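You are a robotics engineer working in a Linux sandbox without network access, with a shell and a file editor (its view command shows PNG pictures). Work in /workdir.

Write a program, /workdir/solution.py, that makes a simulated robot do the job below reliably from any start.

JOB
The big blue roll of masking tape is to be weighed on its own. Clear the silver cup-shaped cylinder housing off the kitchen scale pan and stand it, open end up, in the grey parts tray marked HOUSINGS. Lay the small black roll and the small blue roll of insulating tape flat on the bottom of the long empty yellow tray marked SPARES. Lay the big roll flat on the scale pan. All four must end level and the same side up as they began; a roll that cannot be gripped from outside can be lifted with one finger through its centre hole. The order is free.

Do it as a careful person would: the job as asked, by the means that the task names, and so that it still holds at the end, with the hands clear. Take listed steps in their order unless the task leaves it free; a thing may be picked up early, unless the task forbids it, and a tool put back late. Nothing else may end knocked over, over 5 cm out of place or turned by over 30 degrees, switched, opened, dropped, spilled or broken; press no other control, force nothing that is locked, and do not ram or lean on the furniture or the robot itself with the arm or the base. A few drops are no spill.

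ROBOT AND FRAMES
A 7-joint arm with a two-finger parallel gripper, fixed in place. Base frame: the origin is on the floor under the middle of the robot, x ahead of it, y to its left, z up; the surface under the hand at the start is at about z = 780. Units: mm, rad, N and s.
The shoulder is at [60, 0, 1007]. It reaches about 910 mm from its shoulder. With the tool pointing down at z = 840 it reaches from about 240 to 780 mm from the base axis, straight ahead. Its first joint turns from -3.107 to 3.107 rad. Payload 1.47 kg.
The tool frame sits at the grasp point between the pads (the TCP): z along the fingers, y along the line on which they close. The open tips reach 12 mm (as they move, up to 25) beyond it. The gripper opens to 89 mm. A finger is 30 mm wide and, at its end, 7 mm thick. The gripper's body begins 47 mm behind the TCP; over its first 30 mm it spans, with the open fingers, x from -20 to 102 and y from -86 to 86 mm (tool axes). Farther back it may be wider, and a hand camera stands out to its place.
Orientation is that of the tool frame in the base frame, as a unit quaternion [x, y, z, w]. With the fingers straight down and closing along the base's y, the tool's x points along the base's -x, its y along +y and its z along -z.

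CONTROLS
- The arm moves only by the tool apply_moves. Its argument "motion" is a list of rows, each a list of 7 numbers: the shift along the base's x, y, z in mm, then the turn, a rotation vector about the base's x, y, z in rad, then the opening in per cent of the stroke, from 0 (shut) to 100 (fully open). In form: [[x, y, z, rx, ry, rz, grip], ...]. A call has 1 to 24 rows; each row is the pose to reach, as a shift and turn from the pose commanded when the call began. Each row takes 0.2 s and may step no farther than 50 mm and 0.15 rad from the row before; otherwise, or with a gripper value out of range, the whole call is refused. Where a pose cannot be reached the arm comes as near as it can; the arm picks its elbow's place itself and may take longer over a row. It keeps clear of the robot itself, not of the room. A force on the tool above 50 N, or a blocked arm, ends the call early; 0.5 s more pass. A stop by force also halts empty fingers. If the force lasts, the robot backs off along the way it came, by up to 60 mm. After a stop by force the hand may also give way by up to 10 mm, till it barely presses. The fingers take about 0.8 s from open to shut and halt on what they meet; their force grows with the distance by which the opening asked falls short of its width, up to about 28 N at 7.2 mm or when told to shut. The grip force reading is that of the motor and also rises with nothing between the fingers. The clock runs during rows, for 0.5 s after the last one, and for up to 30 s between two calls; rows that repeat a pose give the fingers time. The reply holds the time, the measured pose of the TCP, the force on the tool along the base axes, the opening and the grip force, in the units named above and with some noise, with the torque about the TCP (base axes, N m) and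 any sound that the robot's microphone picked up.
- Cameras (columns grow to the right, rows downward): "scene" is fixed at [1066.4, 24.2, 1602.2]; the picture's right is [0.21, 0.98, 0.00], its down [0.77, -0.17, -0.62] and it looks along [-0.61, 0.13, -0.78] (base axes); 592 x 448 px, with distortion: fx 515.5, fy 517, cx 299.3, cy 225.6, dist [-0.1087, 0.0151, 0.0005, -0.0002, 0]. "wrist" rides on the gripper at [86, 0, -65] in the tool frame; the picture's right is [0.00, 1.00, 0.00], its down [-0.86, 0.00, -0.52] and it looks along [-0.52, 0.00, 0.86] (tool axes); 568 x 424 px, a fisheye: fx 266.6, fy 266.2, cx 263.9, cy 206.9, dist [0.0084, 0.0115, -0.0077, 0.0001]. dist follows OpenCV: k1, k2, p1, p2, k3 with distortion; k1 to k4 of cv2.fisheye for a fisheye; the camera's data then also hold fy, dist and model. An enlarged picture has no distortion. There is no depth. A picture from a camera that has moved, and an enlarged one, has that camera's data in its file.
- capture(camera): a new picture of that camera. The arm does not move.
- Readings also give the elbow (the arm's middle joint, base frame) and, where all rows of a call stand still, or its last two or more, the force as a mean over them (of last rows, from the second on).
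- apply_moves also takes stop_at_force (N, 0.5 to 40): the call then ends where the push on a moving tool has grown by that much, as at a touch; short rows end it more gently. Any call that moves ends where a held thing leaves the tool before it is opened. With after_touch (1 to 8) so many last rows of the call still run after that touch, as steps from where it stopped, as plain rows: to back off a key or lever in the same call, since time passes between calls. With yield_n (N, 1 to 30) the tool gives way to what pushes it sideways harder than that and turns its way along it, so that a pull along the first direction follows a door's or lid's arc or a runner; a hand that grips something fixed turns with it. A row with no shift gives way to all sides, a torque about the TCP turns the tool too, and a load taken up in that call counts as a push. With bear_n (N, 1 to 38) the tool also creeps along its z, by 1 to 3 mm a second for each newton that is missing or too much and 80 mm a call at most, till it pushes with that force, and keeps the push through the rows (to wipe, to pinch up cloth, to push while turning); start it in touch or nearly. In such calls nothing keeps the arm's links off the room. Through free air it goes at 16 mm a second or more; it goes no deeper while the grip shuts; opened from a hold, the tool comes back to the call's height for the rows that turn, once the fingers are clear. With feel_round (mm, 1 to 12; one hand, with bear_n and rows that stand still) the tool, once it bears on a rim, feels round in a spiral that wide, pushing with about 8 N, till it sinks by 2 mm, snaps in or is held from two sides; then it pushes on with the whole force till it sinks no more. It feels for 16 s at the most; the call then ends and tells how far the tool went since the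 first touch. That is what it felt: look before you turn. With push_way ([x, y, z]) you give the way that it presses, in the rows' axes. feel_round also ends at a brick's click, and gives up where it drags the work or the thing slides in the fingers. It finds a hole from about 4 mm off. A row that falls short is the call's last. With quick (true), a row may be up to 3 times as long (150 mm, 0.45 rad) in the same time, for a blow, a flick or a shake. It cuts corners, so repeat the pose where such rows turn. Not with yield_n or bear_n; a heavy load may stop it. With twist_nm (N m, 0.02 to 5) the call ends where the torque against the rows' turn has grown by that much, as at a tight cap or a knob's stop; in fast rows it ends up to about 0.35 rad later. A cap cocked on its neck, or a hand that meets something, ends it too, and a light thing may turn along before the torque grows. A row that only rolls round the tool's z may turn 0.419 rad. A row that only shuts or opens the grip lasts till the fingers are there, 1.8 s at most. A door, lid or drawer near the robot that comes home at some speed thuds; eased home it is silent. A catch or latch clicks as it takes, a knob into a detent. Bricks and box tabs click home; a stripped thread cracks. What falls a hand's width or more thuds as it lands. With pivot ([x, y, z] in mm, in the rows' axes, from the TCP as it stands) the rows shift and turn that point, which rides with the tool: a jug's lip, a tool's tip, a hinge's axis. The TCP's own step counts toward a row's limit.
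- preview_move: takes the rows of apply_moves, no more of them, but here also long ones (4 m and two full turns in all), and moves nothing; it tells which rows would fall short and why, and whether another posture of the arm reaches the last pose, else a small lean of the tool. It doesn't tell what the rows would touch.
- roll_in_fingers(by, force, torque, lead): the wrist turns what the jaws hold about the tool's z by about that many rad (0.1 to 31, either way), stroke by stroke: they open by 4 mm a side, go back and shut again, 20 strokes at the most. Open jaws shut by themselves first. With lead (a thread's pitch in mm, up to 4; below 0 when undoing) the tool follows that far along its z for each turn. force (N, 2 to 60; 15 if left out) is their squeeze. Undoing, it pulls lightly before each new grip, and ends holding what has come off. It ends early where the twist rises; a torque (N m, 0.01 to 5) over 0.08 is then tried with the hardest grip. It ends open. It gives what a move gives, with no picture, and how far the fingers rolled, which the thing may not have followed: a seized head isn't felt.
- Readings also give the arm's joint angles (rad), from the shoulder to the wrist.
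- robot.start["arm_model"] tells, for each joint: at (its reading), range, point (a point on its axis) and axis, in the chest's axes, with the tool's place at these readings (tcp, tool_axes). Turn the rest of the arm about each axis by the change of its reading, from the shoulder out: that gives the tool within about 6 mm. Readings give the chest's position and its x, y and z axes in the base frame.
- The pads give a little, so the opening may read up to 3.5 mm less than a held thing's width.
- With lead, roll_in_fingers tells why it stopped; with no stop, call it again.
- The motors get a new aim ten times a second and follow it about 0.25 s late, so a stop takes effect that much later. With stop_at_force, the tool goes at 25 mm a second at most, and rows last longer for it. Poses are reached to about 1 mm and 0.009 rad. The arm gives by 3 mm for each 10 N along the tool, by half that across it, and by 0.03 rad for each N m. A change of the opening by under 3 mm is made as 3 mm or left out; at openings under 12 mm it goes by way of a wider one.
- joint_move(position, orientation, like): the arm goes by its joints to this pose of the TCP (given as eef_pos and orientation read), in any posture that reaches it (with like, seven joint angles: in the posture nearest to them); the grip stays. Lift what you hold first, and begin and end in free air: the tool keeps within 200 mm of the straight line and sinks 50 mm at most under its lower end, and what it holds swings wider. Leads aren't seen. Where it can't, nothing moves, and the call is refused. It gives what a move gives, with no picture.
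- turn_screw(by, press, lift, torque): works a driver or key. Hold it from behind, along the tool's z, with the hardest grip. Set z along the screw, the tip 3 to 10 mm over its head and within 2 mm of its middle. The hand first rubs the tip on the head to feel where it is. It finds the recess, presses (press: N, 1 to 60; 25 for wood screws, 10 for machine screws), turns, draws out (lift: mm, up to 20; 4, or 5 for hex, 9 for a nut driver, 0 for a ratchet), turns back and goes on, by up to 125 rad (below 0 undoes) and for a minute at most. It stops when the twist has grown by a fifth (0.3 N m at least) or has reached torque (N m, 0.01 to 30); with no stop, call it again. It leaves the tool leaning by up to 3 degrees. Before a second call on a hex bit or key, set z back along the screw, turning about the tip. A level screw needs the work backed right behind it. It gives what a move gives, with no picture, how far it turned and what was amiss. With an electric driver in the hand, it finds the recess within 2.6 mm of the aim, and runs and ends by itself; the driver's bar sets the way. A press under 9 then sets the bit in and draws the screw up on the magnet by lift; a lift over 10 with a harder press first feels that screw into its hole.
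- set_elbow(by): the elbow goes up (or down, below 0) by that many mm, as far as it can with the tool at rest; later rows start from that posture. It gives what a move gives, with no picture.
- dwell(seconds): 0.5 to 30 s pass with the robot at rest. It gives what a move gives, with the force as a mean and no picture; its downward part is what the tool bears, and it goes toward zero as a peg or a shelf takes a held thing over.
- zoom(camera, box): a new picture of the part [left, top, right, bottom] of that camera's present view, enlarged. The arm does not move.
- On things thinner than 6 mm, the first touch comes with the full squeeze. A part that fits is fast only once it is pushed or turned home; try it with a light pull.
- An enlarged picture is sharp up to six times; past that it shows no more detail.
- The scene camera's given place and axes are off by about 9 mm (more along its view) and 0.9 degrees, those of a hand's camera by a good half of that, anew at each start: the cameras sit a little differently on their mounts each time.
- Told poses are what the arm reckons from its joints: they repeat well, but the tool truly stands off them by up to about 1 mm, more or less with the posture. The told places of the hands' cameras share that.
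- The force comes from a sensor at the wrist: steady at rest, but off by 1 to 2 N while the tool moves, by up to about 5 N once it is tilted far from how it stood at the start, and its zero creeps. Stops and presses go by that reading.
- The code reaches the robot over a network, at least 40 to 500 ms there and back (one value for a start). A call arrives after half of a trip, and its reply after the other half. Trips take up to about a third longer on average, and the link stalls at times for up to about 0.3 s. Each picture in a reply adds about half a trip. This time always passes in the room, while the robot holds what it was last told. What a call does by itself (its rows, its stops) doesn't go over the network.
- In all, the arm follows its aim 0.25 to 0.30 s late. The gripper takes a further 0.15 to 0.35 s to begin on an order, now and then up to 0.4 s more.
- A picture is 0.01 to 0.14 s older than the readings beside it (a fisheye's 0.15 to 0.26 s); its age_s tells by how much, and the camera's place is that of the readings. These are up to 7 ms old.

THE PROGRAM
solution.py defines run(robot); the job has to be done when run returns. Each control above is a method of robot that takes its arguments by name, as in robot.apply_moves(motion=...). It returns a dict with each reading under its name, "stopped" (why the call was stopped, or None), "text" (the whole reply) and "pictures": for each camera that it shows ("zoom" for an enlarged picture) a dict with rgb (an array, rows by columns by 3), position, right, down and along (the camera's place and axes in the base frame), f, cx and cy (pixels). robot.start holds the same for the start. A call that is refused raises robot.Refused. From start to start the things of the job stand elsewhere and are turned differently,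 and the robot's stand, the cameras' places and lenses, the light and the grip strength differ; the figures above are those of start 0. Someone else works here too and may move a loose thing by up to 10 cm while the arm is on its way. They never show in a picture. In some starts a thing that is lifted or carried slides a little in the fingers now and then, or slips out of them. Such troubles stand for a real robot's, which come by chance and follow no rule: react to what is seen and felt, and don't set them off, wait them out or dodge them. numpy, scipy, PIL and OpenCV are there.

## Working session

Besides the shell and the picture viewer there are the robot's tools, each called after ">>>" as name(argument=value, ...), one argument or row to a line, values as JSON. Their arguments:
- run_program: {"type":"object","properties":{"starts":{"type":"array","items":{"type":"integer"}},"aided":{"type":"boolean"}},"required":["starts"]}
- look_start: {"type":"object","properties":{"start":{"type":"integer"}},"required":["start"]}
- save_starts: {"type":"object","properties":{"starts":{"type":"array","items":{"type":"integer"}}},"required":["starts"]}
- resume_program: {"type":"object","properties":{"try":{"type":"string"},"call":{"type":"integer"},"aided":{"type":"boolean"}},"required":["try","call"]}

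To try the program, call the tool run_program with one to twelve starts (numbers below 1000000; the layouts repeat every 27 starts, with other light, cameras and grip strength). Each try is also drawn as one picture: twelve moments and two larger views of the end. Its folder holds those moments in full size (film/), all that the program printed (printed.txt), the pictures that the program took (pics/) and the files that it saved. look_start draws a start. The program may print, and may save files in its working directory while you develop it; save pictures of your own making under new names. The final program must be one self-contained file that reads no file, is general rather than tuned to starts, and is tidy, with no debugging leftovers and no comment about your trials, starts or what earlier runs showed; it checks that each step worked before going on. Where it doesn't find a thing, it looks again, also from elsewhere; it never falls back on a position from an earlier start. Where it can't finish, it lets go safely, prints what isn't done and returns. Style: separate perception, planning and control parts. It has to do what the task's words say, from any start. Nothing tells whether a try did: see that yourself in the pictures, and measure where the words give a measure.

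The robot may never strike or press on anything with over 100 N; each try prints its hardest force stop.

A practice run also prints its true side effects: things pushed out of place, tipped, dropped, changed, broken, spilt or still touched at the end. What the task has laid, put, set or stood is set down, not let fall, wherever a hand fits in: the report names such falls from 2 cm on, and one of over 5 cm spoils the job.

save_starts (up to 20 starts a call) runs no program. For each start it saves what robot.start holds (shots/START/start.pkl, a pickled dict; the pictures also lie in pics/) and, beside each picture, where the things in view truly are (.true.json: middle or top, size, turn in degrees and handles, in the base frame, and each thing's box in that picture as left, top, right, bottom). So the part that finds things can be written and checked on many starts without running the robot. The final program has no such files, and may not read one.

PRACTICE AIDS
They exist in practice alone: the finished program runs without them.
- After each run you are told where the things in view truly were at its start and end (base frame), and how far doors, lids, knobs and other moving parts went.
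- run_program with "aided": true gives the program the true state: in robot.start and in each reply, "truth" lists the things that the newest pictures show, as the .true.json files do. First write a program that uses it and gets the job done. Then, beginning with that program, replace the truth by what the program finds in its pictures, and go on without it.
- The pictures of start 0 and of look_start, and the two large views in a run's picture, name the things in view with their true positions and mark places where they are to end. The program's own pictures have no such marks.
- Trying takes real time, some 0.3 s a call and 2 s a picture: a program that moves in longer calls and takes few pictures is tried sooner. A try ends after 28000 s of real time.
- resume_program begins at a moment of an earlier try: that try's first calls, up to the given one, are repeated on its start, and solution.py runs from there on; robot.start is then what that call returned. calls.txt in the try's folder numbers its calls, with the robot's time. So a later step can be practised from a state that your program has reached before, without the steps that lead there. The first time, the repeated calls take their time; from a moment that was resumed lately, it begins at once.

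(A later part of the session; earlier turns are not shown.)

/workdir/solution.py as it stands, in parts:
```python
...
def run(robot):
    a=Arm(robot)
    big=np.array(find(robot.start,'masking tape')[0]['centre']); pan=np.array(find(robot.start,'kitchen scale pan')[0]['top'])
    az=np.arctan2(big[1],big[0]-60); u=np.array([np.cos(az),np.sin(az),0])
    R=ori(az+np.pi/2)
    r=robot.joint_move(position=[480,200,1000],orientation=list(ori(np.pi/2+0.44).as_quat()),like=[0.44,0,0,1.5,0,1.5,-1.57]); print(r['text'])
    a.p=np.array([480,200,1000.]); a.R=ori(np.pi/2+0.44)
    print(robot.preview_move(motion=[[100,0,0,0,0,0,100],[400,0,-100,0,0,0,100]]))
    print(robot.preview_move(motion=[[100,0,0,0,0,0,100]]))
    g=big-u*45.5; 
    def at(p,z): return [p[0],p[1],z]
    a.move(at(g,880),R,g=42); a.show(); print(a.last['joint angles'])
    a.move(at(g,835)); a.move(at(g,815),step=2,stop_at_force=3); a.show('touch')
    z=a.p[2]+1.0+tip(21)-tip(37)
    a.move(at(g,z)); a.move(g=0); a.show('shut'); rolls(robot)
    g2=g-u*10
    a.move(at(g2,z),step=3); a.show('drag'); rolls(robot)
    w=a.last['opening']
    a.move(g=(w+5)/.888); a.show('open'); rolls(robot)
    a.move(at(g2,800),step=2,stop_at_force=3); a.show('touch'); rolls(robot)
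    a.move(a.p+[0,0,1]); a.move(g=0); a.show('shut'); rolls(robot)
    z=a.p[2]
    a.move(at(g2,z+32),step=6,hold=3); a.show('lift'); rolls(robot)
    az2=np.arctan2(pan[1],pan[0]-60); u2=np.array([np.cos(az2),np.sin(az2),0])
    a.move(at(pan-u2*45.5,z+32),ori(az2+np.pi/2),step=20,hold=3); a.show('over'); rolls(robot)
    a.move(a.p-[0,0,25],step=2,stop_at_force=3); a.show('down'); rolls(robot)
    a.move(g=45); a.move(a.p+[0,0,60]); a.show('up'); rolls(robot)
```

```bash
cd /workdir; df -h . | tail -1; mkdir -p src; cat > src/a_model.py <<'E'
"""Clear a kitchen scale, put the loose things in their trays and lay the big tape roll on the pan.

Parts: model (sizes and poses), perception (wrist pictures to poses), planning (grips, places and
routes), control (arm moves) and the job, which ties them together. Units: mm, rad, N.
"""
from dataclasses import dataclass, field, replace

import cv2
import numpy as np
from scipy.ndimage import map_coordinates
from scipy.optimize import least_squares
from scipy.spatial.transform import Rotation

# ======================================================================================= model

BENCH = 780.0
SHOULDER = np.array([60.0, 0.0, 1007.0])
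STROKE = 88.8
UP = np.array([0.0, 0.0, 1.0])


@dataclass(frozen=True)
class RoundKind:
    name: str
    radius: float
    hole: float
    height: float


@dataclass(frozen=True)
class BoxKind:
    """A tray or the scale: half sizes, and heights of the rim and of what things stand on."""
    name: str
    half: tuple
    height: float
    floor: float


BIG = RoundKind("big blue roll", 56.0, 38.1, 25.0)
BLUE = RoundKind("small blue roll", 31.0, 17.5, 19.0)
BLACK = RoundKind("small black roll", 31.0, 17.5, 19.0)
HOUSING = RoundKind("silver housing", 20.0, 15.0, 25.0)
DARK_HOUSING = RoundKind("black housing", 20.0, 15.0, 25.0)
BUTTON = RoundKind("tare button", 9.0, 0.0, 4.0)
SCALE = BoxKind("scale", (110.0, 85.0), 18.0, 18.0)
SPARES = BoxKind("SPARES tray", (100.0, 52.0), 24.0, 3.0)
HOUSINGS = BoxKind("HOUSINGS tray", (73.0, 50.0), 22.0, 3.0)
TRAY_WALL = 4.0
PAN_MIDDLE, PAN_HALF = np.array([18.0, 0.0]), np.array([70.0, 73.0])  # in the scale's axes
BUTTON_PLACE = np.array([-86.0, -55.0])
GOALS = {HOUSING: HOUSINGS, BLACK: SPARES, BIG: SCALE, BLUE: SPARES}


def direction(angle):
    return np.stack([np.cos(angle), np.sin(angle)], axis=-1)


def turned(points, angle):
    c, s = np.cos(angle), np.sin(angle)
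    return np.asarray(points) @ np.array([[c, s], [-s, c]])


def wrap(angle):
    return (angle + np.pi) % (2 * np.pi) - np.pi


def length(vectors):
    return np.linalg.norm(vectors, axis=-1)


def azimuth(point):
    return np.arctan2(point[..., 1] - SHOULDER[1], point[..., 0] - SHOULDER[0])


def tip_reach(opening):
    """How far the finger tips stand beyond the TCP; they swing forward as they close."""
    return float(np.interp(opening, [0, 13, 27, 44, 62, 76, STROKE], [24.6, 25.1, 24.9, 23.4, 20.3, 16.6, 12.0]))


@dataclass
class Round:
    """A roll or a housing: its middle and the way its axis points."""
    kind: RoundKind
    middle: np.ndarray
    axis: np.ndarray = field(default_factory=UP.copy)

    @property
    def xy(self):
        return self.middle[:2]

    @property
    def tilt(self):
        return float(np.arccos(np.clip(self.axis[2], -1, 1)))

    @property
    def half_height(self):
        return self.kind.height / 2 * abs(np.cos(self.tilt)) + self.kind.radius * np.sin(self.tilt)

    @property
    def top(self):
        return self.middle[2] + self.half_height

    @property
    def foot(self):
        return self.middle[2] - self.half_height

    def gap(self, points):
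        return length(points - self.xy) - self.kind.radius


@dataclass
class Box:
    """A tray or the scale, standing on the bench."""
    kind: BoxKind
    xy: np.ndarray
    yaw: float

    @property
    def top(self):
        return BENCH + self.kind.height

    @property
    def floor(self):
        return BENCH + self.kind.floor

    def to_own(self, points):
        return turned(points - self.xy, -self.yaw)

    def to_base(self, points):
        return turned(points, self.yaw) + self.xy

    def outside(self, points):
        """Distance from the outline; below 0 inside it."""
        beyond = np.abs(self.to_own(points)) - self.kind.half
        return length(np.maximum(beyond, 0)) + np.minimum(beyond.max(axis=-1), 0)

    def gap(self, points):
        """Distance from what is solid: a tray's walls, or the scale's whole body."""
        outside = self.outside(points)
        return outside if self.kind is SCALE else np.maximum(outside, -outside - TRAY_WALL)


@dataclass
class Pose:
    """A tool pose. heading: the side on which the camera stands; lean: the fingers' slant away from it."""
    position: np.ndarray
    heading: float
    lean: float = 0.0

    @property
    def rotation(self):
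        return Rotation.from_euler("ZXY", [self.heading, np.pi, -self.lean])

    @property
    def twist(self):
        """About the angle of the arm's last joint."""
        return wrap(azimuth(self.position) - self.heading)

    def at_height(self, z):
        return replace(self, position=np.array([*self.position[:2], z]))

    def shifted(self, by):
        return replace(self, position=self.position + by)


class Setback(Exception):
    """A step did not work out; the job looks at the bench again and goes on from what it sees."""


E
cat > src/d_control.py <<'E'
# ===================================================================================== control

class Arm:
    """Moves the tool along straight legs and keeps track of the pose that was last commanded."""

    ROWS = 20
    TURN_STEP = 0.13

    def __init__(self, robot):
        self.robot = robot
        self.reading = robot.start
        self.grip = STROKE
        self._take_over_measured_pose()

    @property
    def position(self):
        return np.array(self.reading["eef_pos"], float)

    @property
    def opening(self):
        return self.reading["opening"]

    def _take_over_measured_pose(self):
        self.rotation = Rotation.from_quat(self.reading["orientation"])
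        camera_side = self.rotation.apply([1.0, 0.0, 0.0])
        self.pose = Pose(self.position, np.arctan2(camera_side[1], camera_side[0]), np.arcsin(camera_side[2]))

    def _steps(self, legs, step):
        """Poses along the legs, one a row. The tool turns the way that the last joint has room for."""
        last_joint = self.reading["joint angles"][6]
        start, twist = self.pose, last_joint + wrap(self.pose.twist - last_joint)
        poses = []
        for end in legs:
            swing = wrap(azimuth(end.position) - azimuth(start.position))
            turn = np.hypot(abs(swing - (end.twist - twist)) + 0.3 * abs(swing), end.lean - start.lean)
            count = max(1, int(np.ceil(max(length(end.position - start.position) / step, turn / self.TURN_STEP))))
            for part in np.arange(1, count + 1) / count:
                position = start.position + part * (end.position - start.position)
                heading = azimuth(position) - twist - part * (end.twist - twist)
                poses.append(Pose(position, heading, start.lean + part * (end.lean - start.lean)))
            start, twist = end, end.twist
        return poses

    def _send(self, poses, **options):
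        """One call of rows. True if the tool got to the last of them without a stop."""
        grip = float(np.clip(100 * self.grip / STROKE, 0, 100))
        rows = [np.r_[pose.position - self.pose.position, (pose.rotation * self.rotation.inv()).as_rotvec(), grip].tolist()
                for pose in poses]
        self.reading = self.robot.apply_moves(motion=rows, **options)
        self.pose, self.rotation = poses[-1], poses[-1].rotation
        miss = length(self.position - self.pose.position)
        if self.reading["stopped"] or miss > 2.5 or "out of reach" in self.reading["text"]:
            self._take_over_measured_pose()
        return not self.reading["stopped"] and miss < 4.0

    def move(self, *legs, step=40.0, opening=None, **options):
        """Go through the given poses. False if the arm was stopped or fell short."""
        if opening is not None:
            self.grip = opening
        poses = self._steps(legs, step)
        return all(self._send(poses[first:first + self.ROWS], **options) for first in range(0, len(poses), self.ROWS))

    def feel_to(self, pose, force=4.0, step=3.0):
        """Go slowly to the pose and stop at a touch. True if nothing was touched."""
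        return self.move(pose, step=step, stop_at_force=force)

    def rise_to(self, z):
        return self.pose.position[2] >= z or self.move(self.pose.at_height(z), step=20.0)

    def set_opening(self, opening):
        self.grip = opening
        self._send([self.pose])

    def raise_elbow(self):
        try:
            self.reading = self.robot.set_elbow(by=200)
        except self.robot.Refused:
            return
        self._take_over_measured_pose()

    def picture(self):
        """A wrist picture with the readings that go with it, taken once the arm is at rest."""
        reply = self.robot.capture(camera="wrist")
        return reply["pictures"]["wrist"], self.reading


E
cat > dev/log_tail.py <<'E'


class _Log:
    def __init__(s, robot):
        s._r=robot; s.start=robot.start; s.Refused=robot.Refused; s.n=0; s.log=[s._strip('start',{},robot.start)]
    def _strip(s,name,kw,rep):
        d={k:v for k,v in rep.items() if k!='pictures'}
        d['pictures']={c:{k:v for k,v in p.items() if k!='rgb'} for c,p in rep.get('pictures',{}).items()}
        d['call']=name; d['n']=s.n; d['kw']={k:(v if k!='motion' else v[-1]) for k,v in kw.items()}; d['tag']=globals().get('TAG',[None])[0]
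        return d
    def __getattr__(s,name):
        f=getattr(s._r,name)
        def g(**kw):
            s.n+=1
            rep=f(**kw); s.log.append(s._strip(name,kw,rep))
            st=rep.get('stopped')
            if st and 'as much as was asked' not in st: print('  [%d] STOP'%s.n,st[:150])
            for k in rep:
                if 'out of reach' in k or 'sound' in k or 'heard' in k: print('  [%d]'%s.n,k,rep[k])
            return rep
        return g
_run=run
def run(robot):
    import pickle
    r=_Log(robot)
    try: _run(r)
    finally: pickle.dump(r.log,open('log.pkl','wb'))
E
cat > dev/aided_job.py <<'E'
TAG=[None]
def reachable(P,heading,lean):
    w=P+247*np.r_[np.sin(lean)*direction(heading),np.cos(lean)]-SHOULDER
    r=length(w[...,:2])
    return (np.hypot(r-76,w[...,2])<642)&(r>240)&(np.abs(wrap(azimuth(P)-heading))<2.85)
def finger_pts(op,heading):
    a=op/2
    pts=[(x,s*y) for s in(1,-1) for x,y in [(-16,a),(0,a),(16,a),(-16,a+7.5),(16,a+7.5),(-8,a+14.5),(0,a+14.5),(8,a+14.5)]]
    return turned(np.array(pts),heading)
class T:
    def __init__(s,robot,arm): s.r=robot; s.a=arm; s.w={}; s.upd(robot.start['truth'])
    def look(s,tag):
        TAG[0]=tag; rep=s.r.capture(camera='wrist'); s.upd(rep['truth'])
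    def upd(s,tr):
        first=not s.w
        for t in tr:
            n=t['name']; k=None
            if n=='spares tray': k=SPARES; o=Box(k,np.array(t['top'][:2]),np.radians(t['yaw']))
            elif n=='housings tray': k=HOUSINGS; o=Box(k,np.array(t['top'][:2]),np.radians(t['yaw']))
            elif n=='kitchen scale pan':
                k=SCALE; y=np.radians(t['yaw']+90); o=Box(k,np.array(t['top'][:2])-18*direction(y),y)
            elif n in('masking tape','insulating tape','cylinder housing'):
                c=np.array(t['centre'])
                if n=='masking tape': k=BIG
                elif n=='insulating tape':
                    k=(BLACK if c[2]>800 else BLUE) if first else min((BLACK,BLUE),key=lambda q:length(s.w[q].middle-c))
                else:
                    dk=s.w[HOUSINGS].to_base(np.array([47,-23.])) if HOUSINGS in s.w else None
                    k=HOUSING if (c[2]>800 or length(dk-c[:2])>20) else DARK_HOUSING
                o=Round(k,c)
                if t['tilt']>3: print('   tilt',k.name,t['tilt'],c)
            if k:
                if k in s.w and length(s.w[k].xy-o.xy)>8: print('   MOVED',k.name,np.round(s.w[k].xy),'->',o.xy,t['yaw'],TAG[0])
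                s.w[k]=o
        s.w[BUTTON]=Round(BUTTON,np.r_[s.w[SCALE].to_base(BUTTON_PLACE),800])
H=np.radians(np.arange(0,360,5))
def best(spots,z,op,obst,radius,leans,pref):
    b=None
    for lean in leans:
        for h in H:
            P=np.c_[spots,np.full(len(spots),z+40)]
            pts=spots[:,None]+finger_pts(op,h)
            c=np.full(len(spots),12.0)
            for o in obst:
                c=np.minimum(c,o.gap(pts).min(1))
                if radius: c=np.minimum(c,o.gap(spots)-radius)
            sc=c-15*lean-0.5*np.abs(wrap(azimuth(P)-h)-pref)-1000*~reachable(P,h,lean)-100*((spots+115*direction(h))[:,0]>np.maximum(spots[:,0]+30,690))
            i=sc.argmax()
            if b is None or sc[i]>b[0]: b=(sc[i],Pose(np.r_[spots[i],z+16*np.sin(lean)],h,lean),c[i])
    return b[1]
def place_pose(w,k,leans,pref):
    box=w[GOALS[k]]
    g=np.stack(np.meshgrid(np.arange(-60,61,3.),np.arange(-21,22,3.)),-1).reshape(-1,2)
    if k is not HOUSING: g=g[np.abs(g[:,0])>=42]
    return best(box.to_base(g),box.floor+3+tip_reach(2*k.radius-2),2*k.radius+8,[o for q,o in w.items() if q is not k],k.radius,leans,pref)
def run(robot):
    a=Arm(robot); t=T(robot,a); w=t.w
    sg=1 if a.reading['joint angles'][6]>0 else -1
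    def tw(p,phi,lean=0): p=np.array(p,float); return Pose(p,azimuth(p)-phi,lean)
    a.move(tw([470,-80,1050],sg*2.7,-0.1)); a.raise_elbow(); print(a.reading['joint angles']); t.look('survey')
    a.move(tw([480,260,1050],-2.6,-0.1)); t.look('survey')
    for phi,z in((-2.6,900),(-1.0,960),(0.6,900)):
        xy=w[BIG].xy-50*direction(azimuth(w[BIG].xy))
        a.move(tw([*xy,z],phi)); t.look('calib')
    def lookbox(k):
        xy=w[k].xy; r=length(xy-SHOULDER[:2]); xy=xy-max(0,r-670)*direction(azimuth(xy))
        a.move(tw([*xy,930],2.8*np.sign(a.pose.twist))); t.look('box '+k.name)
    def carry(k,dest,z,off=0):
        wd=a.opening
        ok=a.move(a.pose.at_height(z),step=10)
        if ok:
            w[k].middle=a.position-[0,0,15]; t.look('lifted '+k.name)
            for i in range(3):
                p=dest()
                if i and length(p.position[:2]-a.pose.position[:2])<4: break
                ok=a.move(p.at_height(z),step=25); w[k].middle=a.position-[0,0,15]
                if not ok: break
                t.look('preplace '+k.name)
        if not ok:
            print('   LOST',k.name,a.reading['text'].replace('\n',' | ')[:200],a.reading['text'].split('\n')[-2:]); t.look('lost '+k.name)
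            a.rise_to(900); a.set_opening(STROKE); t.look('lost2 '+k.name); print('   now',w[k].middle); return False
        a.feel_to(a.pose.at_height(p.position[2]-6),force=3,step=2); print(k.name,'width',wd,a.opening,'set down dz %.1f'%(a.position[2]-p.position[2]),'lean %.2f twist %.2f'%(p.lean,p.twist),a.reading['joint angles'])
        a.set_opening(a.opening+10); a.rise_to(880); a.set_opening(STROKE); t.look('placed '+k.name)
        return True
    def small(k):
        lookbox(GOALS[k])
        lean=place_pose(w,k,(0,.1,.2,.3),a.pose.twist).lean
        for i in range(3):
            o=w[k]; op=min(STROKE,2*k.radius+20)
            p=best(o.xy[None],o.foot+3+tip_reach(2*k.radius-2),op,[v for q,v in w.items() if q is not k and v.top>o.foot+2],0,[l for l in(0,.1,.2,.3) if l>=lean],a.pose.twist)
            if i and length(p.position[:2]-a.pose.position[:2])<3: break
            a.move(p.at_height(875),opening=op); t.look('prepick '+k.name)
        if not a.feel_to(p,step=5): print('   touched',a.position); a.rise_to(875); return False
        t.look('atpick '+k.name)
        a.set_opening(0)
        if abs(a.opening-2*k.radius)>5: print('   bad grip',a.opening); a.set_opening(op); a.rise_to(875); return False
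        return carry(k,lambda:place_pose(w,k,(p.lean,),a.pose.twist),p.position[2]-o.foot+{HOUSING:824,BLACK:817,BLUE:830}[k])
    def big(k):
        lookbox(SCALE)
        phi=np.sign(a.pose.twist)*np.pi/2
        for i in range(3):
            o=w[k]; u=direction(azimuth(o.xy)); p=tw([*(o.xy-46*u),875],phi)
            if i and length(p.position[:2]-a.pose.position[:2])<3: break
            a.move(p,opening=38); t.look('prepick '+k.name)
        a.feel_to(p.at_height(808)); z=a.position[2]
        if z>820:
            a.move(p.at_height(z+2)); a.set_opening(0); p=p.shifted(np.r_[-12*u,0]); a.move(p.at_height(z+2),step=3); a.set_opening(a.opening+5)
            a.feel_to(p.at_height(808),step=2); z=a.position[2]
        a.move(p.at_height(z+1)); a.set_opening(0); print('   big grip z',z)
        def dest():
            c=w[SCALE].to_base(PAN_MIDDLE); return tw([*(c-46*direction(azimuth(c))),z+19],phi)
        return carry(k,dest,z+36)
    for k in GOALS:
        for i in range(3):
            if (big if k is BIG else small)(k): break
    a.move(tw([470,-80,1050],np.sign(a.pose.twist)*2.7,-0.1)); t.look('final')
    a.move(tw([480,260,1050],-2.6,-0.1)); t.look('final')
    for k,b in GOALS.items(): print(k.name,np.round(w[b].to_own(w[k].xy)),w[k].foot)
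E
cat src/a_model.py src/d_control.py dev/aided_job.py dev/log_tail.py > solution.py
```

```text
/dev/vda        252G  1.5G   80G   2% /
```

>>> run_program(
  starts=[3,23],
  aided=true,
)

```text
start 3: the program crashed; ended at 3 s after 4 calls; force stops 0; side effects: none; picture: runs/006_start3/film.png
truly, at the start (base frame, mm): cylinder housing middle [633.0, 233.0, 810.0], turned 94.0 degrees; housings tray top [782.0, 116.0, 783.0], turned -166.0 degrees; insulating tape middle [568.0, 265.0, 807.0], turned -90.0 degrees; spares tray top [561.0, -67.0, 783.0], turned 84.0 degrees; insulating tape middle [570.0, 450.0, 789.0], turned -90.0 degrees; masking tape middle [570.0, 450.0, 792.0], turned -90.0 degrees; kitchen scale pan top [588.0, 230.0, 798.0], turned -90.0 degrees; parts tray middle [561.0, -67.0, 792.0], turned 84.0 degrees; kitchen scale tare button middle [484.0, 175.0, 799.0], slid to -0.0 (shut 0.0, open 2.0); kitchen scale middle [570.0, 230.0, 789.0], turned -90.0 degrees
truly, at the end (base frame, mm): cylinder housing middle [633.0, 233.0, 810.0], turned 94.0 degrees; housings tray top [782.0, 116.0, 783.0], turned -166.0 degrees; insulating tape middle [568.0, 265.0, 807.0], turned -90.0 degrees; spares tray top [561.0, -67.0, 783.0], turned 84.0 degrees; insulating tape middle [570.0, 450.0, 789.0], turned -90.0 degrees; masking tape middle [570.0, 450.0, 792.0], turned -90.0 degrees; kitchen scale pan top [588.0, 230.0, 798.0], turned -90.0 degrees; parts tray middle [561.0, -67.0, 792.0], turned 84.0 degrees; kitchen scale tare button middle [484.0, 175.0, 799.0], slid to -0.0 (shut 0.0, open 2.0); piston middle [742.0, -71.0, 794.0], turned -90.0 degrees; piston middle [742.0, -35.0, 794.0], turned -90.0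 degrees; coil spring middle [744.0, -131.0, 792.0], turned -90.0 degrees; piston middle [742.0, 1.0, 794.0], turned -90.0 degrees; coil spring middle [744.0, -180.0, 792.0], turned -70.0 degrees; parts tray middle [762.0, -35.0, 788.0], turned -90.0 degrees; parts tray middle [764.0, -165.0, 788.0], turned -90.0 degrees
truly, parts that move: kitchen scale tare button slides from 0 (shut) to 2 (open) mm: -0 at the start, -0 to -0 on the way, -0 at the end
  [2] out of reach, approached as far as the arm can row 1
[0.833, -0.241, -0.935, 1.929, -0.145, 1.447, -2.566]
Traceback (most recent call last):
  File "solution.py", line 399, in run
    try: _run(r)
         ~~~~^^^
  File "solution.py", line 316, in run
    a.move(tw([480,260,1050],-2.6,-0.1)); t.look('survey')
    ~~~~~~^^^^^^^^^^^^^^^^^^^^^^^^^^^^^^
  File "solution.py", line 230, in move
    return all(self._send(poses[first:first + self.ROWS], **options) for first in range(0, len(poses), self.ROWS))
  File "solution.py", line 230, in <genexpr>
    return all(self._send(poses[first:first + self.ROWS], **options) for first in range(0, len(poses), self.ROWS))
               ~~~~~~~~~~^^^^^^^^^^^^^^^^^^^^^^^^^^^^^^^^^^^^^^^^^^^
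  File "solution.py", line 218, in _send
    self.reading = self.robot.apply_moves(motion=rows, **options)
                   ~~~~~~~~~~~~~~~~~~~~~~^^^^^^^^^^^^^^^^^^^^^^^^
  File "solution.py", line 388, in g
    rep=f(**kw); s.log.append(s._strip(name,kw,rep))
Refused: row 1 steps farther than a row can; nothing moved

start 23: the program crashed; ended at 3 s after 4 calls; force stops 0; side effects: none; picture: runs/006_start23/film.png
truly, at the start (base frame, mm): cylinder housing middle [643.0, 229.0, 810.0], turned -172.0 degrees; housings tray top [765.0, 165.0, 783.0], turned -90.0 degrees; insulating tape middle [568.0, 315.0, 807.0], turned -90.0 degrees; spares tray top [532.0, 15.0, 783.0], turned 109.0 degrees; insulating tape middle [570.0, 500.0, 789.0], turned -90.0 degrees; masking tape middle [570.0, 500.0, 792.0], turned -90.0 degrees; kitchen scale pan top [588.0, 280.0, 798.0], turned -90.0 degrees; parts tray middle [532.0, 15.0, 792.0], turned 109.0 degrees; coil spring middle [744.0, -130.0, 792.0], turned -70.0 degrees; coil spring middle [744.0, -81.0, 792.0], turned -90.0 degrees; hose offcut middle [746.0, -212.0, 787.0], turned -80.0 degrees; piston middle [742.0, -21.0, 794.0], turned -90.0 degrees; parts tray middle [764.0, -115.0, 788.0], turned -90.0 degrees; hose offcut middle [758.0, -258.0, 787.0], turned -30.0 degrees; coil spring middle [782.0, -138.0, 792.0], turned -30.0 degrees; parts tray middle [768.0, -238.0, 794.0], turned -90.0 degrees
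truly, at the end (base frame, mm): cylinder housing middle [643.0, 229.0, 810.0], turned -172.0 degrees; housings tray top [765.0, 165.0, 783.0], turned -90.0 degrees; insulating tape middle [568.0, 315.0, 807.0], turned -90.0 degrees; spares tray top [532.0, 15.0, 783.0], turned 109.0 degrees; insulating tape middle [570.0, 500.0, 789.0], turned -90.0 degrees; masking tape middle [570.0, 500.0, 792.0], turned -90.0 degrees; kitchen scale pan top [588.0, 280.0, 798.0], turned -90.0 degrees; parts tray middle [532.0, 15.0, 792.0], turned 109.0 degrees; coil spring middle [744.0, -81.0, 792.0], turned -90.0 degrees; coil spring middle [744.0, -130.0, 792.0], turned -70.0 degrees; piston middle [742.0, -21.0, 794.0], turned -90.0 degrees; piston middle [742.0, 15.0, 794.0], turned -90.0 degrees; kitchen scale tare button middle [484.0, 225.0, 799.0], slid to -0.0 (shut 0.0, open 2.0); parts tray middle [764.0, -115.0, 788.0], turned -90.0 degrees; piston middle [742.0, 51.0, 794.0], turned -90.0 degrees; hose offcut middle [746.0, -212.0, 787.0], turned -80.0 degrees
truly, parts that move: kitchen scale tare button slides from 0 (shut) to 2 (open) mm: -0 at the start, -0 to -0 on the way, -0 at the end
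  [2] out of reach, approached as far as the arm can row 1
[-0.606, -0.145, 0.403, 1.932, 0.016, 1.435, 2.684]
Traceback (most recent call last):
  File "solution.py", line 399, in run
    try: _run(r)
         ~~~~^^^
  File "solution.py", line 316, in run
    a.move(tw([480,260,1050],-2.6,-0.1)); t.look('survey')
    ~~~~~~^^^^^^^^^^^^^^^^^^^^^^^^^^^^^^
  File "solution.py", line 230, in move
    return all(self._send(poses[first:first + self.ROWS], **options) for first in range(0, len(poses), self.ROWS))
  File "solution.py", line 230, in <genexpr>
    return all(self._send(poses[first:first + self.ROWS], **options) for first in range(0, len(poses), self.ROWS))
               ~~~~~~~~~~^^^^^^^^^^^^^^^^^^^^^^^^^^^^^^^^^^^^^^^^^^^
  File "solution.py", line 218, in _send
    self.reading = self.robot.apply_moves(motion=rows, **options)
                   ~~~~~~~~~~~~~~~~~~~~~~^^^^^^^^^^^^^^^^^^^^^^^^
  File "solution.py", line 388, in g
    rep=f(**kw); s.log.append(s._strip(name,kw,rep))
Refused: row 1 steps farther than a row can; nothing moved
```

```bash
cd /workdir; sed -i 's/np.arcsin(camera_side\[2\]))/-np.arcsin(camera_side[2]))/' src/d_control.py; cat src/a_model.py src/d_control.py dev/aided_job.py dev/log_tail.py > solution.py
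```

```text
(no output)
```

>>> run_program(
  starts=[3,23],
  aided=true,
)

```text
start 3: the program ran to its end; ended at 145 s after 90 calls; force stops 0; side effects: none; picture: runs/007_start3/film.png
truly, at the start (base frame, mm): cylinder housing middle [633.0, 233.0, 810.0], turned 94.0 degrees; housings tray top [782.0, 116.0, 783.0], turned -166.0 degrees; insulating tape middle [568.0, 265.0, 807.0], turned -90.0 degrees; spares tray top [561.0, -67.0, 783.0], turned 84.0 degrees; insulating tape middle [570.0, 450.0, 789.0], turned -90.0 degrees; masking tape middle [570.0, 450.0, 792.0], turned -90.0 degrees; kitchen scale pan top [588.0, 230.0, 798.0], turned -90.0 degrees; parts tray middle [561.0, -67.0, 792.0], turned 84.0 degrees; kitchen scale tare button middle [484.0, 175.0, 799.0], slid to -0.0 (shut 0.0, open 2.0); kitchen scale middle [570.0, 230.0, 789.0], turned -90.0 degrees
truly, at the end (base frame, mm): cylinder housing middle [792.0, 113.0, 796.0], turned 99.0 degrees; housings tray top [782.0, 116.0, 783.0], turned -166.0 degrees; insulating tape middle [556.0, -109.0, 793.0], turned -152.0 degrees; spares tray top [561.0, -67.0, 783.0], turned 84.0 degrees; insulating tape middle [565.0, -25.0, 793.0], turned -154.0 degrees; masking tape middle [587.0, 230.0, 810.0], turned -107.0 degrees; kitchen scale pan top [588.0, 230.0, 798.0], turned -90.0 degrees; kitchen scale tare button middle [484.0, 175.0, 799.0], slid to -0.0 (shut 0.0, open 2.0); kitchen scale middle [570.0, 230.0, 789.0], turned -90.0 degrees; cylinder housing middle [731.0, 127.0, 796.0], turned -92.0 degrees; capacitor middle [742.0, 402.0, 796.0], turned -87.0 degrees; two-pole terminal block middle [780.0, 347.0, 787.0], turned -65.0 degrees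; plug-in relay middle [802.0, 244.0, 789.0], turned -70.0 degrees; circuit board middle [755.0, 440.0, 783.0], turned -87.0 degrees; parts tray middle [782.0, 116.0, 791.0], turned -166.0 degrees; relay middle [742.0, 477.0, 791.0], turned -87.0 degrees
truly, parts that move: kitchen scale tare button slides from 0 (shut) to 2 (open) mm: -0 at the start, -0 to -0 on the way, -0 at the end; test ram slides from 0 (shut) to 98 (open) mm: 0 at the start, 0 to 0 on the way, 0 at the end; relay test button slides from 0 (shut) to 4 (open) mm: -0 at the start, -0 to -0 on the way, -0 at the end; cap feed button slides from 0 (shut) to 4 (open) mm: -0 at the start, -0 to -0 on the way, -0 at the end
  [2] out of reach, approached as far as the arm can row 1
[0.831, -0.241, -0.935, 1.929, -0.143, 1.445, -2.562]
silver housing width 40.0 40.0 set down dz 1.1 lean 0.30 twist -2.03 [0.485, 1.211, -0.66, 0.771, 0.367, 1.148, -2.063]
   MOVED small black roll [568. 265.] -> [501. 273.] -93.0 prepick small black roll
small black roll width 60.5 60.5 set down dz -0.1 lean 0.00 twist -2.57 [0.461, 0.461, -0.71, 2.063, 0.426, 0.766, -2.876]
   big grip z 816.3
   MOVED big blue roll [526. 411.] -> [560. 441.] -89.0 lifted big blue roll
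   MOVED big blue roll [545. 211.] -> [586. 230.] -107.0 preplace big blue roll
big blue roll width 19.4 19.4 set down dz 0.1 lean 0.00 twist -1.57 [1.0, 0.44, -0.641, 1.963, 0.347, 0.848, -1.815]
small blue roll width 60.8 60.8 set down dz 0.7 lean 0.00 twist -2.41 [0.63, 0.454, -0.712, 2.07, 0.424, 0.764, -2.698]
silver housing [-9.  5.] 783.5
small black roll [-42.   1.] 783.5
big blue roll [17.  0.] 797.5
small blue roll [42.  0.] 783.5

start 23: the program ran to its end; ended at 158 s after 96 calls; force stops 0; side effects: none; picture: runs/007_start23/film.png
truly, at the start (base frame, mm): cylinder housing middle [643.0, 229.0, 810.0], turned -172.0 degrees; housings tray top [765.0, 165.0, 783.0], turned -90.0 degrees; insulating tape middle [568.0, 315.0, 807.0], turned -90.0 degrees; spares tray top [532.0, 15.0, 783.0], turned 109.0 degrees; insulating tape middle [570.0, 500.0, 789.0], turned -90.0 degrees; masking tape middle [570.0, 500.0, 792.0], turned -90.0 degrees; kitchen scale pan top [588.0, 280.0, 798.0], turned -90.0 degrees; parts tray middle [532.0, 15.0, 792.0], turned 109.0 degrees; coil spring middle [744.0, -130.0, 792.0], turned -70.0 degrees; coil spring middle [744.0, -81.0, 792.0], turned -90.0 degrees; hose offcut middle [746.0, -212.0, 787.0], turned -80.0 degrees; piston middle [742.0, -21.0, 794.0], turned -90.0 degrees; parts tray middle [764.0, -115.0, 788.0], turned -90.0 degrees; hose offcut middle [758.0, -258.0, 787.0], turned -30.0 degrees; coil spring middle [782.0, -138.0, 792.0], turned -30.0 degrees; parts tray middle [768.0, -238.0, 794.0], turned -90.0 degrees
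truly, at the end (base frame, mm): cylinder housing middle [765.0, 183.0, 796.0], turned -177.0 degrees; housings tray top [765.0, 165.0, 783.0], turned -90.0 degrees; insulating tape middle [519.0, 55.0, 793.0], turned -80.0 degrees; spares tray top [532.0, 15.0, 783.0], turned 109.0 degrees; insulating tape middle [545.0, -25.0, 793.0], turned -100.0 degrees; masking tape middle [587.0, 279.0, 810.0], turned -107.0 degrees; kitchen scale pan top [588.0, 280.0, 798.0], turned -90.0 degrees; kitchen scale tare button middle [484.0, 225.0, 799.0], slid to -0.0 (shut 0.0, open 2.0); kitchen scale middle [570.0, 280.0, 789.0], turned -90.0 degrees; parts tray middle [532.0, 15.0, 792.0], turned 109.0 degrees; cylinder housing middle [742.0, 118.0, 796.0], turned -16.0 degrees; parts tray middle [765.0, 165.0, 791.0], turned -90.0 degrees; capacitor middle [742.0, 452.0, 796.0], turned -87.0 degrees; plug-in relay middle [802.0, 294.0, 789.0], turned -70.0 degrees; two-pole terminal block middle [780.0, 397.0, 787.0], turned -65.0 degrees; piston middle [742.0, 51.0, 794.0], turned -90.0 degrees
truly, parts that move: kitchen scale tare button slides from 0 (shut) to 2 (open) mm: -0 at the start, -0 to -0 on the way, -0 at the end; relay test button slides from 0 (shut) to 4 (open) mm: -0 at the start, -0 to -0 on the way, -0 at the end; test ram slides from 0 (shut) to 98 (open) mm: 0 at the start, 0 to 0 on the way, 0 at the end
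  [2] out of reach, approached as far as the arm can row 1
[-0.606, -0.148, 0.403, 1.934, 0.014, 1.431, 2.679]
silver housing width 40.0 40.0 set down dz 0.9 lean 0.10 twist 2.78 [0.483, 1.138, -0.559, 0.846, 0.588, 1.183, 2.564]
   MOVED small black roll [568. 315.] -> [558. 272.] -89.0 prepick small black roll
   MOVED small black roll [558. 272.] -> [549. 234.] -89.0 prepick small black roll
small black roll width 60.1 60.1 set down dz 6.6 lean 0.00 twist 2.30 [0.867, 0.295, -0.752, 2.255, 0.311, 0.691, 2.079]
   big grip z 816.0
   MOVED big blue roll [528. 459.] -> [561. 490.] -90.0 lifted big blue roll
   MOVED big blue roll [547. 259.] -> [587. 279.] -107.0 preplace big blue roll
big blue roll width 18.8 18.8 set down dz 0.3 lean 0.00 twist 1.57 [0.822, 0.452, -0.372, 1.873, 0.213, 0.855, 1.431]
small blue roll width 61.6 61.6 set down dz 0.6 lean 0.00 twist 2.13 [0.517, 0.354, -0.578, 2.157, 0.298, 0.71, 1.911]
silver housing [-18.   0.] 783.5
small black roll [42. -1.] 783.5
big blue roll [17. -1.] 797.5
small blue roll [-42.   1.] 783.5
```

```bash
cd /workdir; cat > dev/lv.py <<'E'
import pickle,sys,numpy as np,glob
L=pickle.load(open(glob.glob(f'runs/{sys.argv[1]}')[0]+'/log.pkl','rb'))
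a,b=int(sys.argv[2]),int(sys.argv[3])
pos=None
for e in L:
    pos=e.get('eef_pos',pos)
    if a<=e['n']<=b:
        near=[(t['name'][:3],t['centre'],t['tilt']) for t in e.get('truth',[]) if 'centre' in t and ('tape' in t['name'] or 'housing' in t['name']) and np.linalg.norm(np.array(t['centre'][:2])-pos[:2])<60]
        print(e['n'],e['call'][:7],e['tag'] if e['call']=='capture' else '',*[e.get(k,'') for k in('time','eef_pos','force','opening','gripper_force')],(e['stopped'] or '')[:60],near)
E
python3 dev/lv.py 007_start23 38 58
python3 - <<'E'
import pickle,cv2,numpy as np
d='/workdir/runs/007_start23/'
L=pickle.load(open(d+'log.pkl','rb'))
ims=[]
for e in L:
    if e['call']=='capture':
        im=cv2.imread(d+'pics/%03d_wrist.png'%(e['n']+1)); cv2.putText(im,f"{e['n']} {e['tag']}",(60,20),0,.6,(0,255,255),2); ims.append(cv2.resize(im,None,fx=.62,fy=.62,interpolation=cv2.INTER_AREA))
ims=ims[:30]
cv2.imwrite('/workdir/dev/v.png',np.vstack([np.hstack(ims[i:i+5]) for i in range(0,30,5)]))
E
```

```text
38 apply_m  62.1 [548.7, 234.2, 875.0] [0.0, 0.0, -0.3] 82.0 0.1  [('ins', [549.0, 234.0, 807.0], 0)]
39 capture prepick small black roll       [('ins', [549.0, 234.0, 807.0], 0)]
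40 apply_m  65.1 [549.1, 234.4, 820.8] [0.3, 0.1, -0.4] 82.0 0.1  [('ins', [549.0, 234.0, 807.0], 0)]
41 capture atpick small black roll       [('ins', [549.0, 234.0, 807.0], 0)]
42 apply_m  67.3 [548.8, 234.1, 821.0] [0.1, 0.1, -0.2] 60.1 26.8  [('ins', [549.0, 234.0, 808.0], 0)]
43 apply_m  68.3 [548.4, 233.8, 840.2] [-0.3, 0.3, -0.4] 60.1 26.6  [('ins', [549.0, 234.0, 827.0], 0)]
44 capture lifted small black roll       [('ins', [549.0, 234.0, 827.0], 0)]
45 apply_m  70.8 [517.8, 54.4, 840.1] [0.8, 0.1, -0.4] 60.1 26.5  [('ins', [518.0, 54.0, 823.0], 0)]
46 capture preplace small black roll       [('ins', [518.0, 54.0, 820.0], 0)]
47 apply_m  75.0 [518.4, 54.7, 813.2] [0.4, -0.1, 0.3] 60.1 26.5 stopped in row 16: the force on the tool changed by as much  [('ins', [519.0, 55.0, 794.0], 0)]
48 apply_m  76.3 [518.4, 54.7, 813.2] [0.4, 0.2, -0.1] 70.0 0.1  [('ins', [519.0, 55.0, 793.0], 0)]
49 apply_m  77.8 [517.4, 54.2, 880.1] [0.3, 0.5, -0.1] 70.0 0.0  [('ins', [519.0, 55.0, 793.0], 0)]
50 apply_m  79.0 [517.4, 54.1, 879.9] [0.3, 0.5, -0.1] 88.8 0.0  [('ins', [519.0, 55.0, 793.0], 0)]
51 capture placed small black roll       [('ins', [519.0, 55.0, 793.0], 0)]
52 apply_m  81.8 [569.3, 279.3, 930.2] [0.3, 0.2, 0.0] 88.8 0.0  []
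53 capture box scale       []
54 apply_m  85.4 [536.7, 466.8, 875.0] [-0.1, 0.2, 0.0] 37.9 0.1  [('ins', [570.0, 500.0, 789.0], 0), ('mas', [570.0, 500.0, 792.0], 0)]
55 capture prepick big blue roll       [('ins', [570.0, 500.0, 789.0], 0), ('mas', [570.0, 500.0, 792.0], 0)]
56 apply_m  90.3 [537.3, 467.4, 823.1] [-0.3, 0.2, 0.5] 37.9 0.2 stopped in row 20: the force on the tool changed by as much  [('ins', [571.0, 500.0, 789.0], 0), ('mas', [570.0, 500.0, 792.0], 0)]
57 apply_m  91.9 [536.4, 467.6, 825.0] [0.2, -0.1, -0.1] 37.9 0.0  [('ins', [571.0, 500.0, 789.0], 0), ('mas', [570.0, 500.0, 792.0], 0)]
58 apply_m  93.3 [536.4, 467.6, 825.1] [-0.4, 0.4, 0.4] 18.8 26.4  [('ins', [571.0, 500.0, 789.0], 0), ('mas', [569.0, 499.0, 793.0], 0)][ WARN:0@0.011] global loadsave.cpp:275 findDecoder imread_('/workdir/runs/007_start23/pics/004_wrist.png'): can't open/read file: check file path/integrity
Traceback (most recent call last):
  File "<stdin>", line 7, in <module>
cv2.error: OpenCV(4.12.0) /io/opencv/modules/imgproc/src/resize.cpp:4208: error: (-215:Assertion failed) !ssize.empty() in function 'resize'
```

View /workdir/dev/v.png

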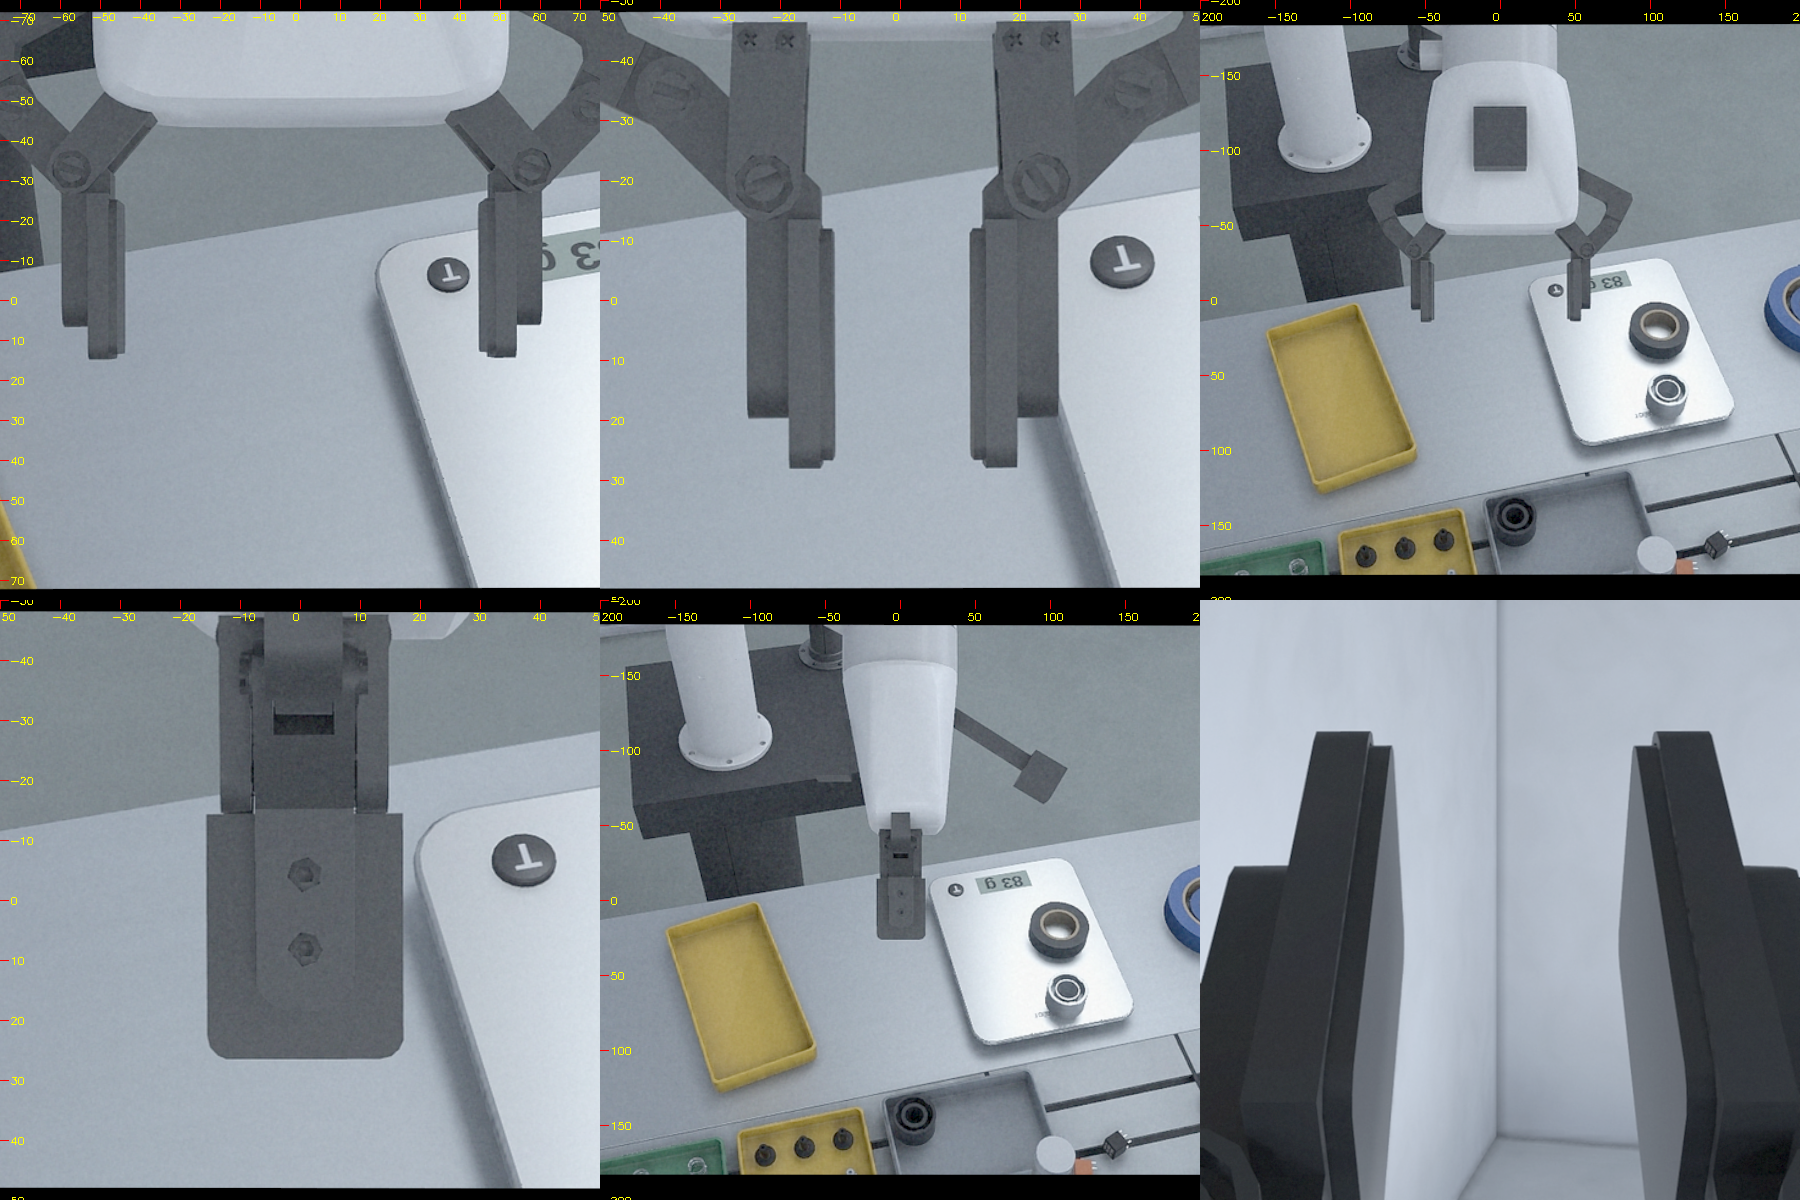

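```bash
cd /workdir; ls runs/007_start23/pics | grep png | tr '\n' ' '
cat > dev/data.py <<'E'
import pickle,cv2,glob,numpy as np
def frames(d):
    L=pickle.load(open(d+'/log.pkl','rb')); files=sorted(glob.glob(d+'/pics/*_wrist.png'))
    out=[]; rd=None; i=0
    for e in L:
        if 'eef_pos' in e: rd=e
        if 'wrist' in e['pictures']:
            p=dict(e['pictures']['wrist']); 
            if i>=len(files): break
            p['rgb']=cv2.imread(files[i])[...,::-1].copy(); i+=1
            out.append(dict(pic=p,reading=rd,truth=e.get('truth'),tag=e['tag'] or 'start',n=e['n'],file=files[i-1]))
    return out
def sheet(ims,cols,scale,path='/workdir/dev/v.png'):
    ims=[cv2.resize(i,None,fx=scale,fy=scale,interpolation=cv2.INTER_AREA if scale<1 else cv2.INTER_CUBIC) for i in ims]
    while len(ims)%cols: ims.append(np.zeros_like(ims[0]))
    cv2.imwrite(path,np.vstack([np.hstack(ims[i:i+cols]) for i in range(0,len(ims),cols)])[...,::-1])
def label(im,t,s=.6):
    im=np.ascontiguousarray(im).copy(); cv2.putText(im,t,(4,int(28*s)),0,s,(255,255,0),1 if s<.6 else 2); return im
E
python3 - <<'E'
import sys; sys.path.insert(0,'/workdir/dev')
from data import *
F=frames('/workdir/runs/007_start23'); print(len(F))
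sheet([label(f['pic']['rgb'],f"{f['n']} {f['tag']}") for f in F[1:31]],5,.6)
E
```

```text
000_scene.png 000_wrist.png 003_wrist.png 009_wrist.png 011_wrist.png 014_wrist.png 016_wrist.png 020_wrist.png 022_wrist.png 025_wrist.png 028_wrist.png 031_wrist.png 039_wrist.png 041_wrist.png 044_wrist.png 046_wrist.png 048_wrist.png 051_wrist.png 054_wrist.png 057_wrist.png 063_wrist.png 066_wrist.png 068_wrist.png 081_wrist.png 083_wrist.png 089_wrist.png 092_wrist.png 094_wrist.png 097_wrist.png 100_wrist.png 104_wrist.png 111_wrist.png 113_wrist.png 118_wrist.png 33
```

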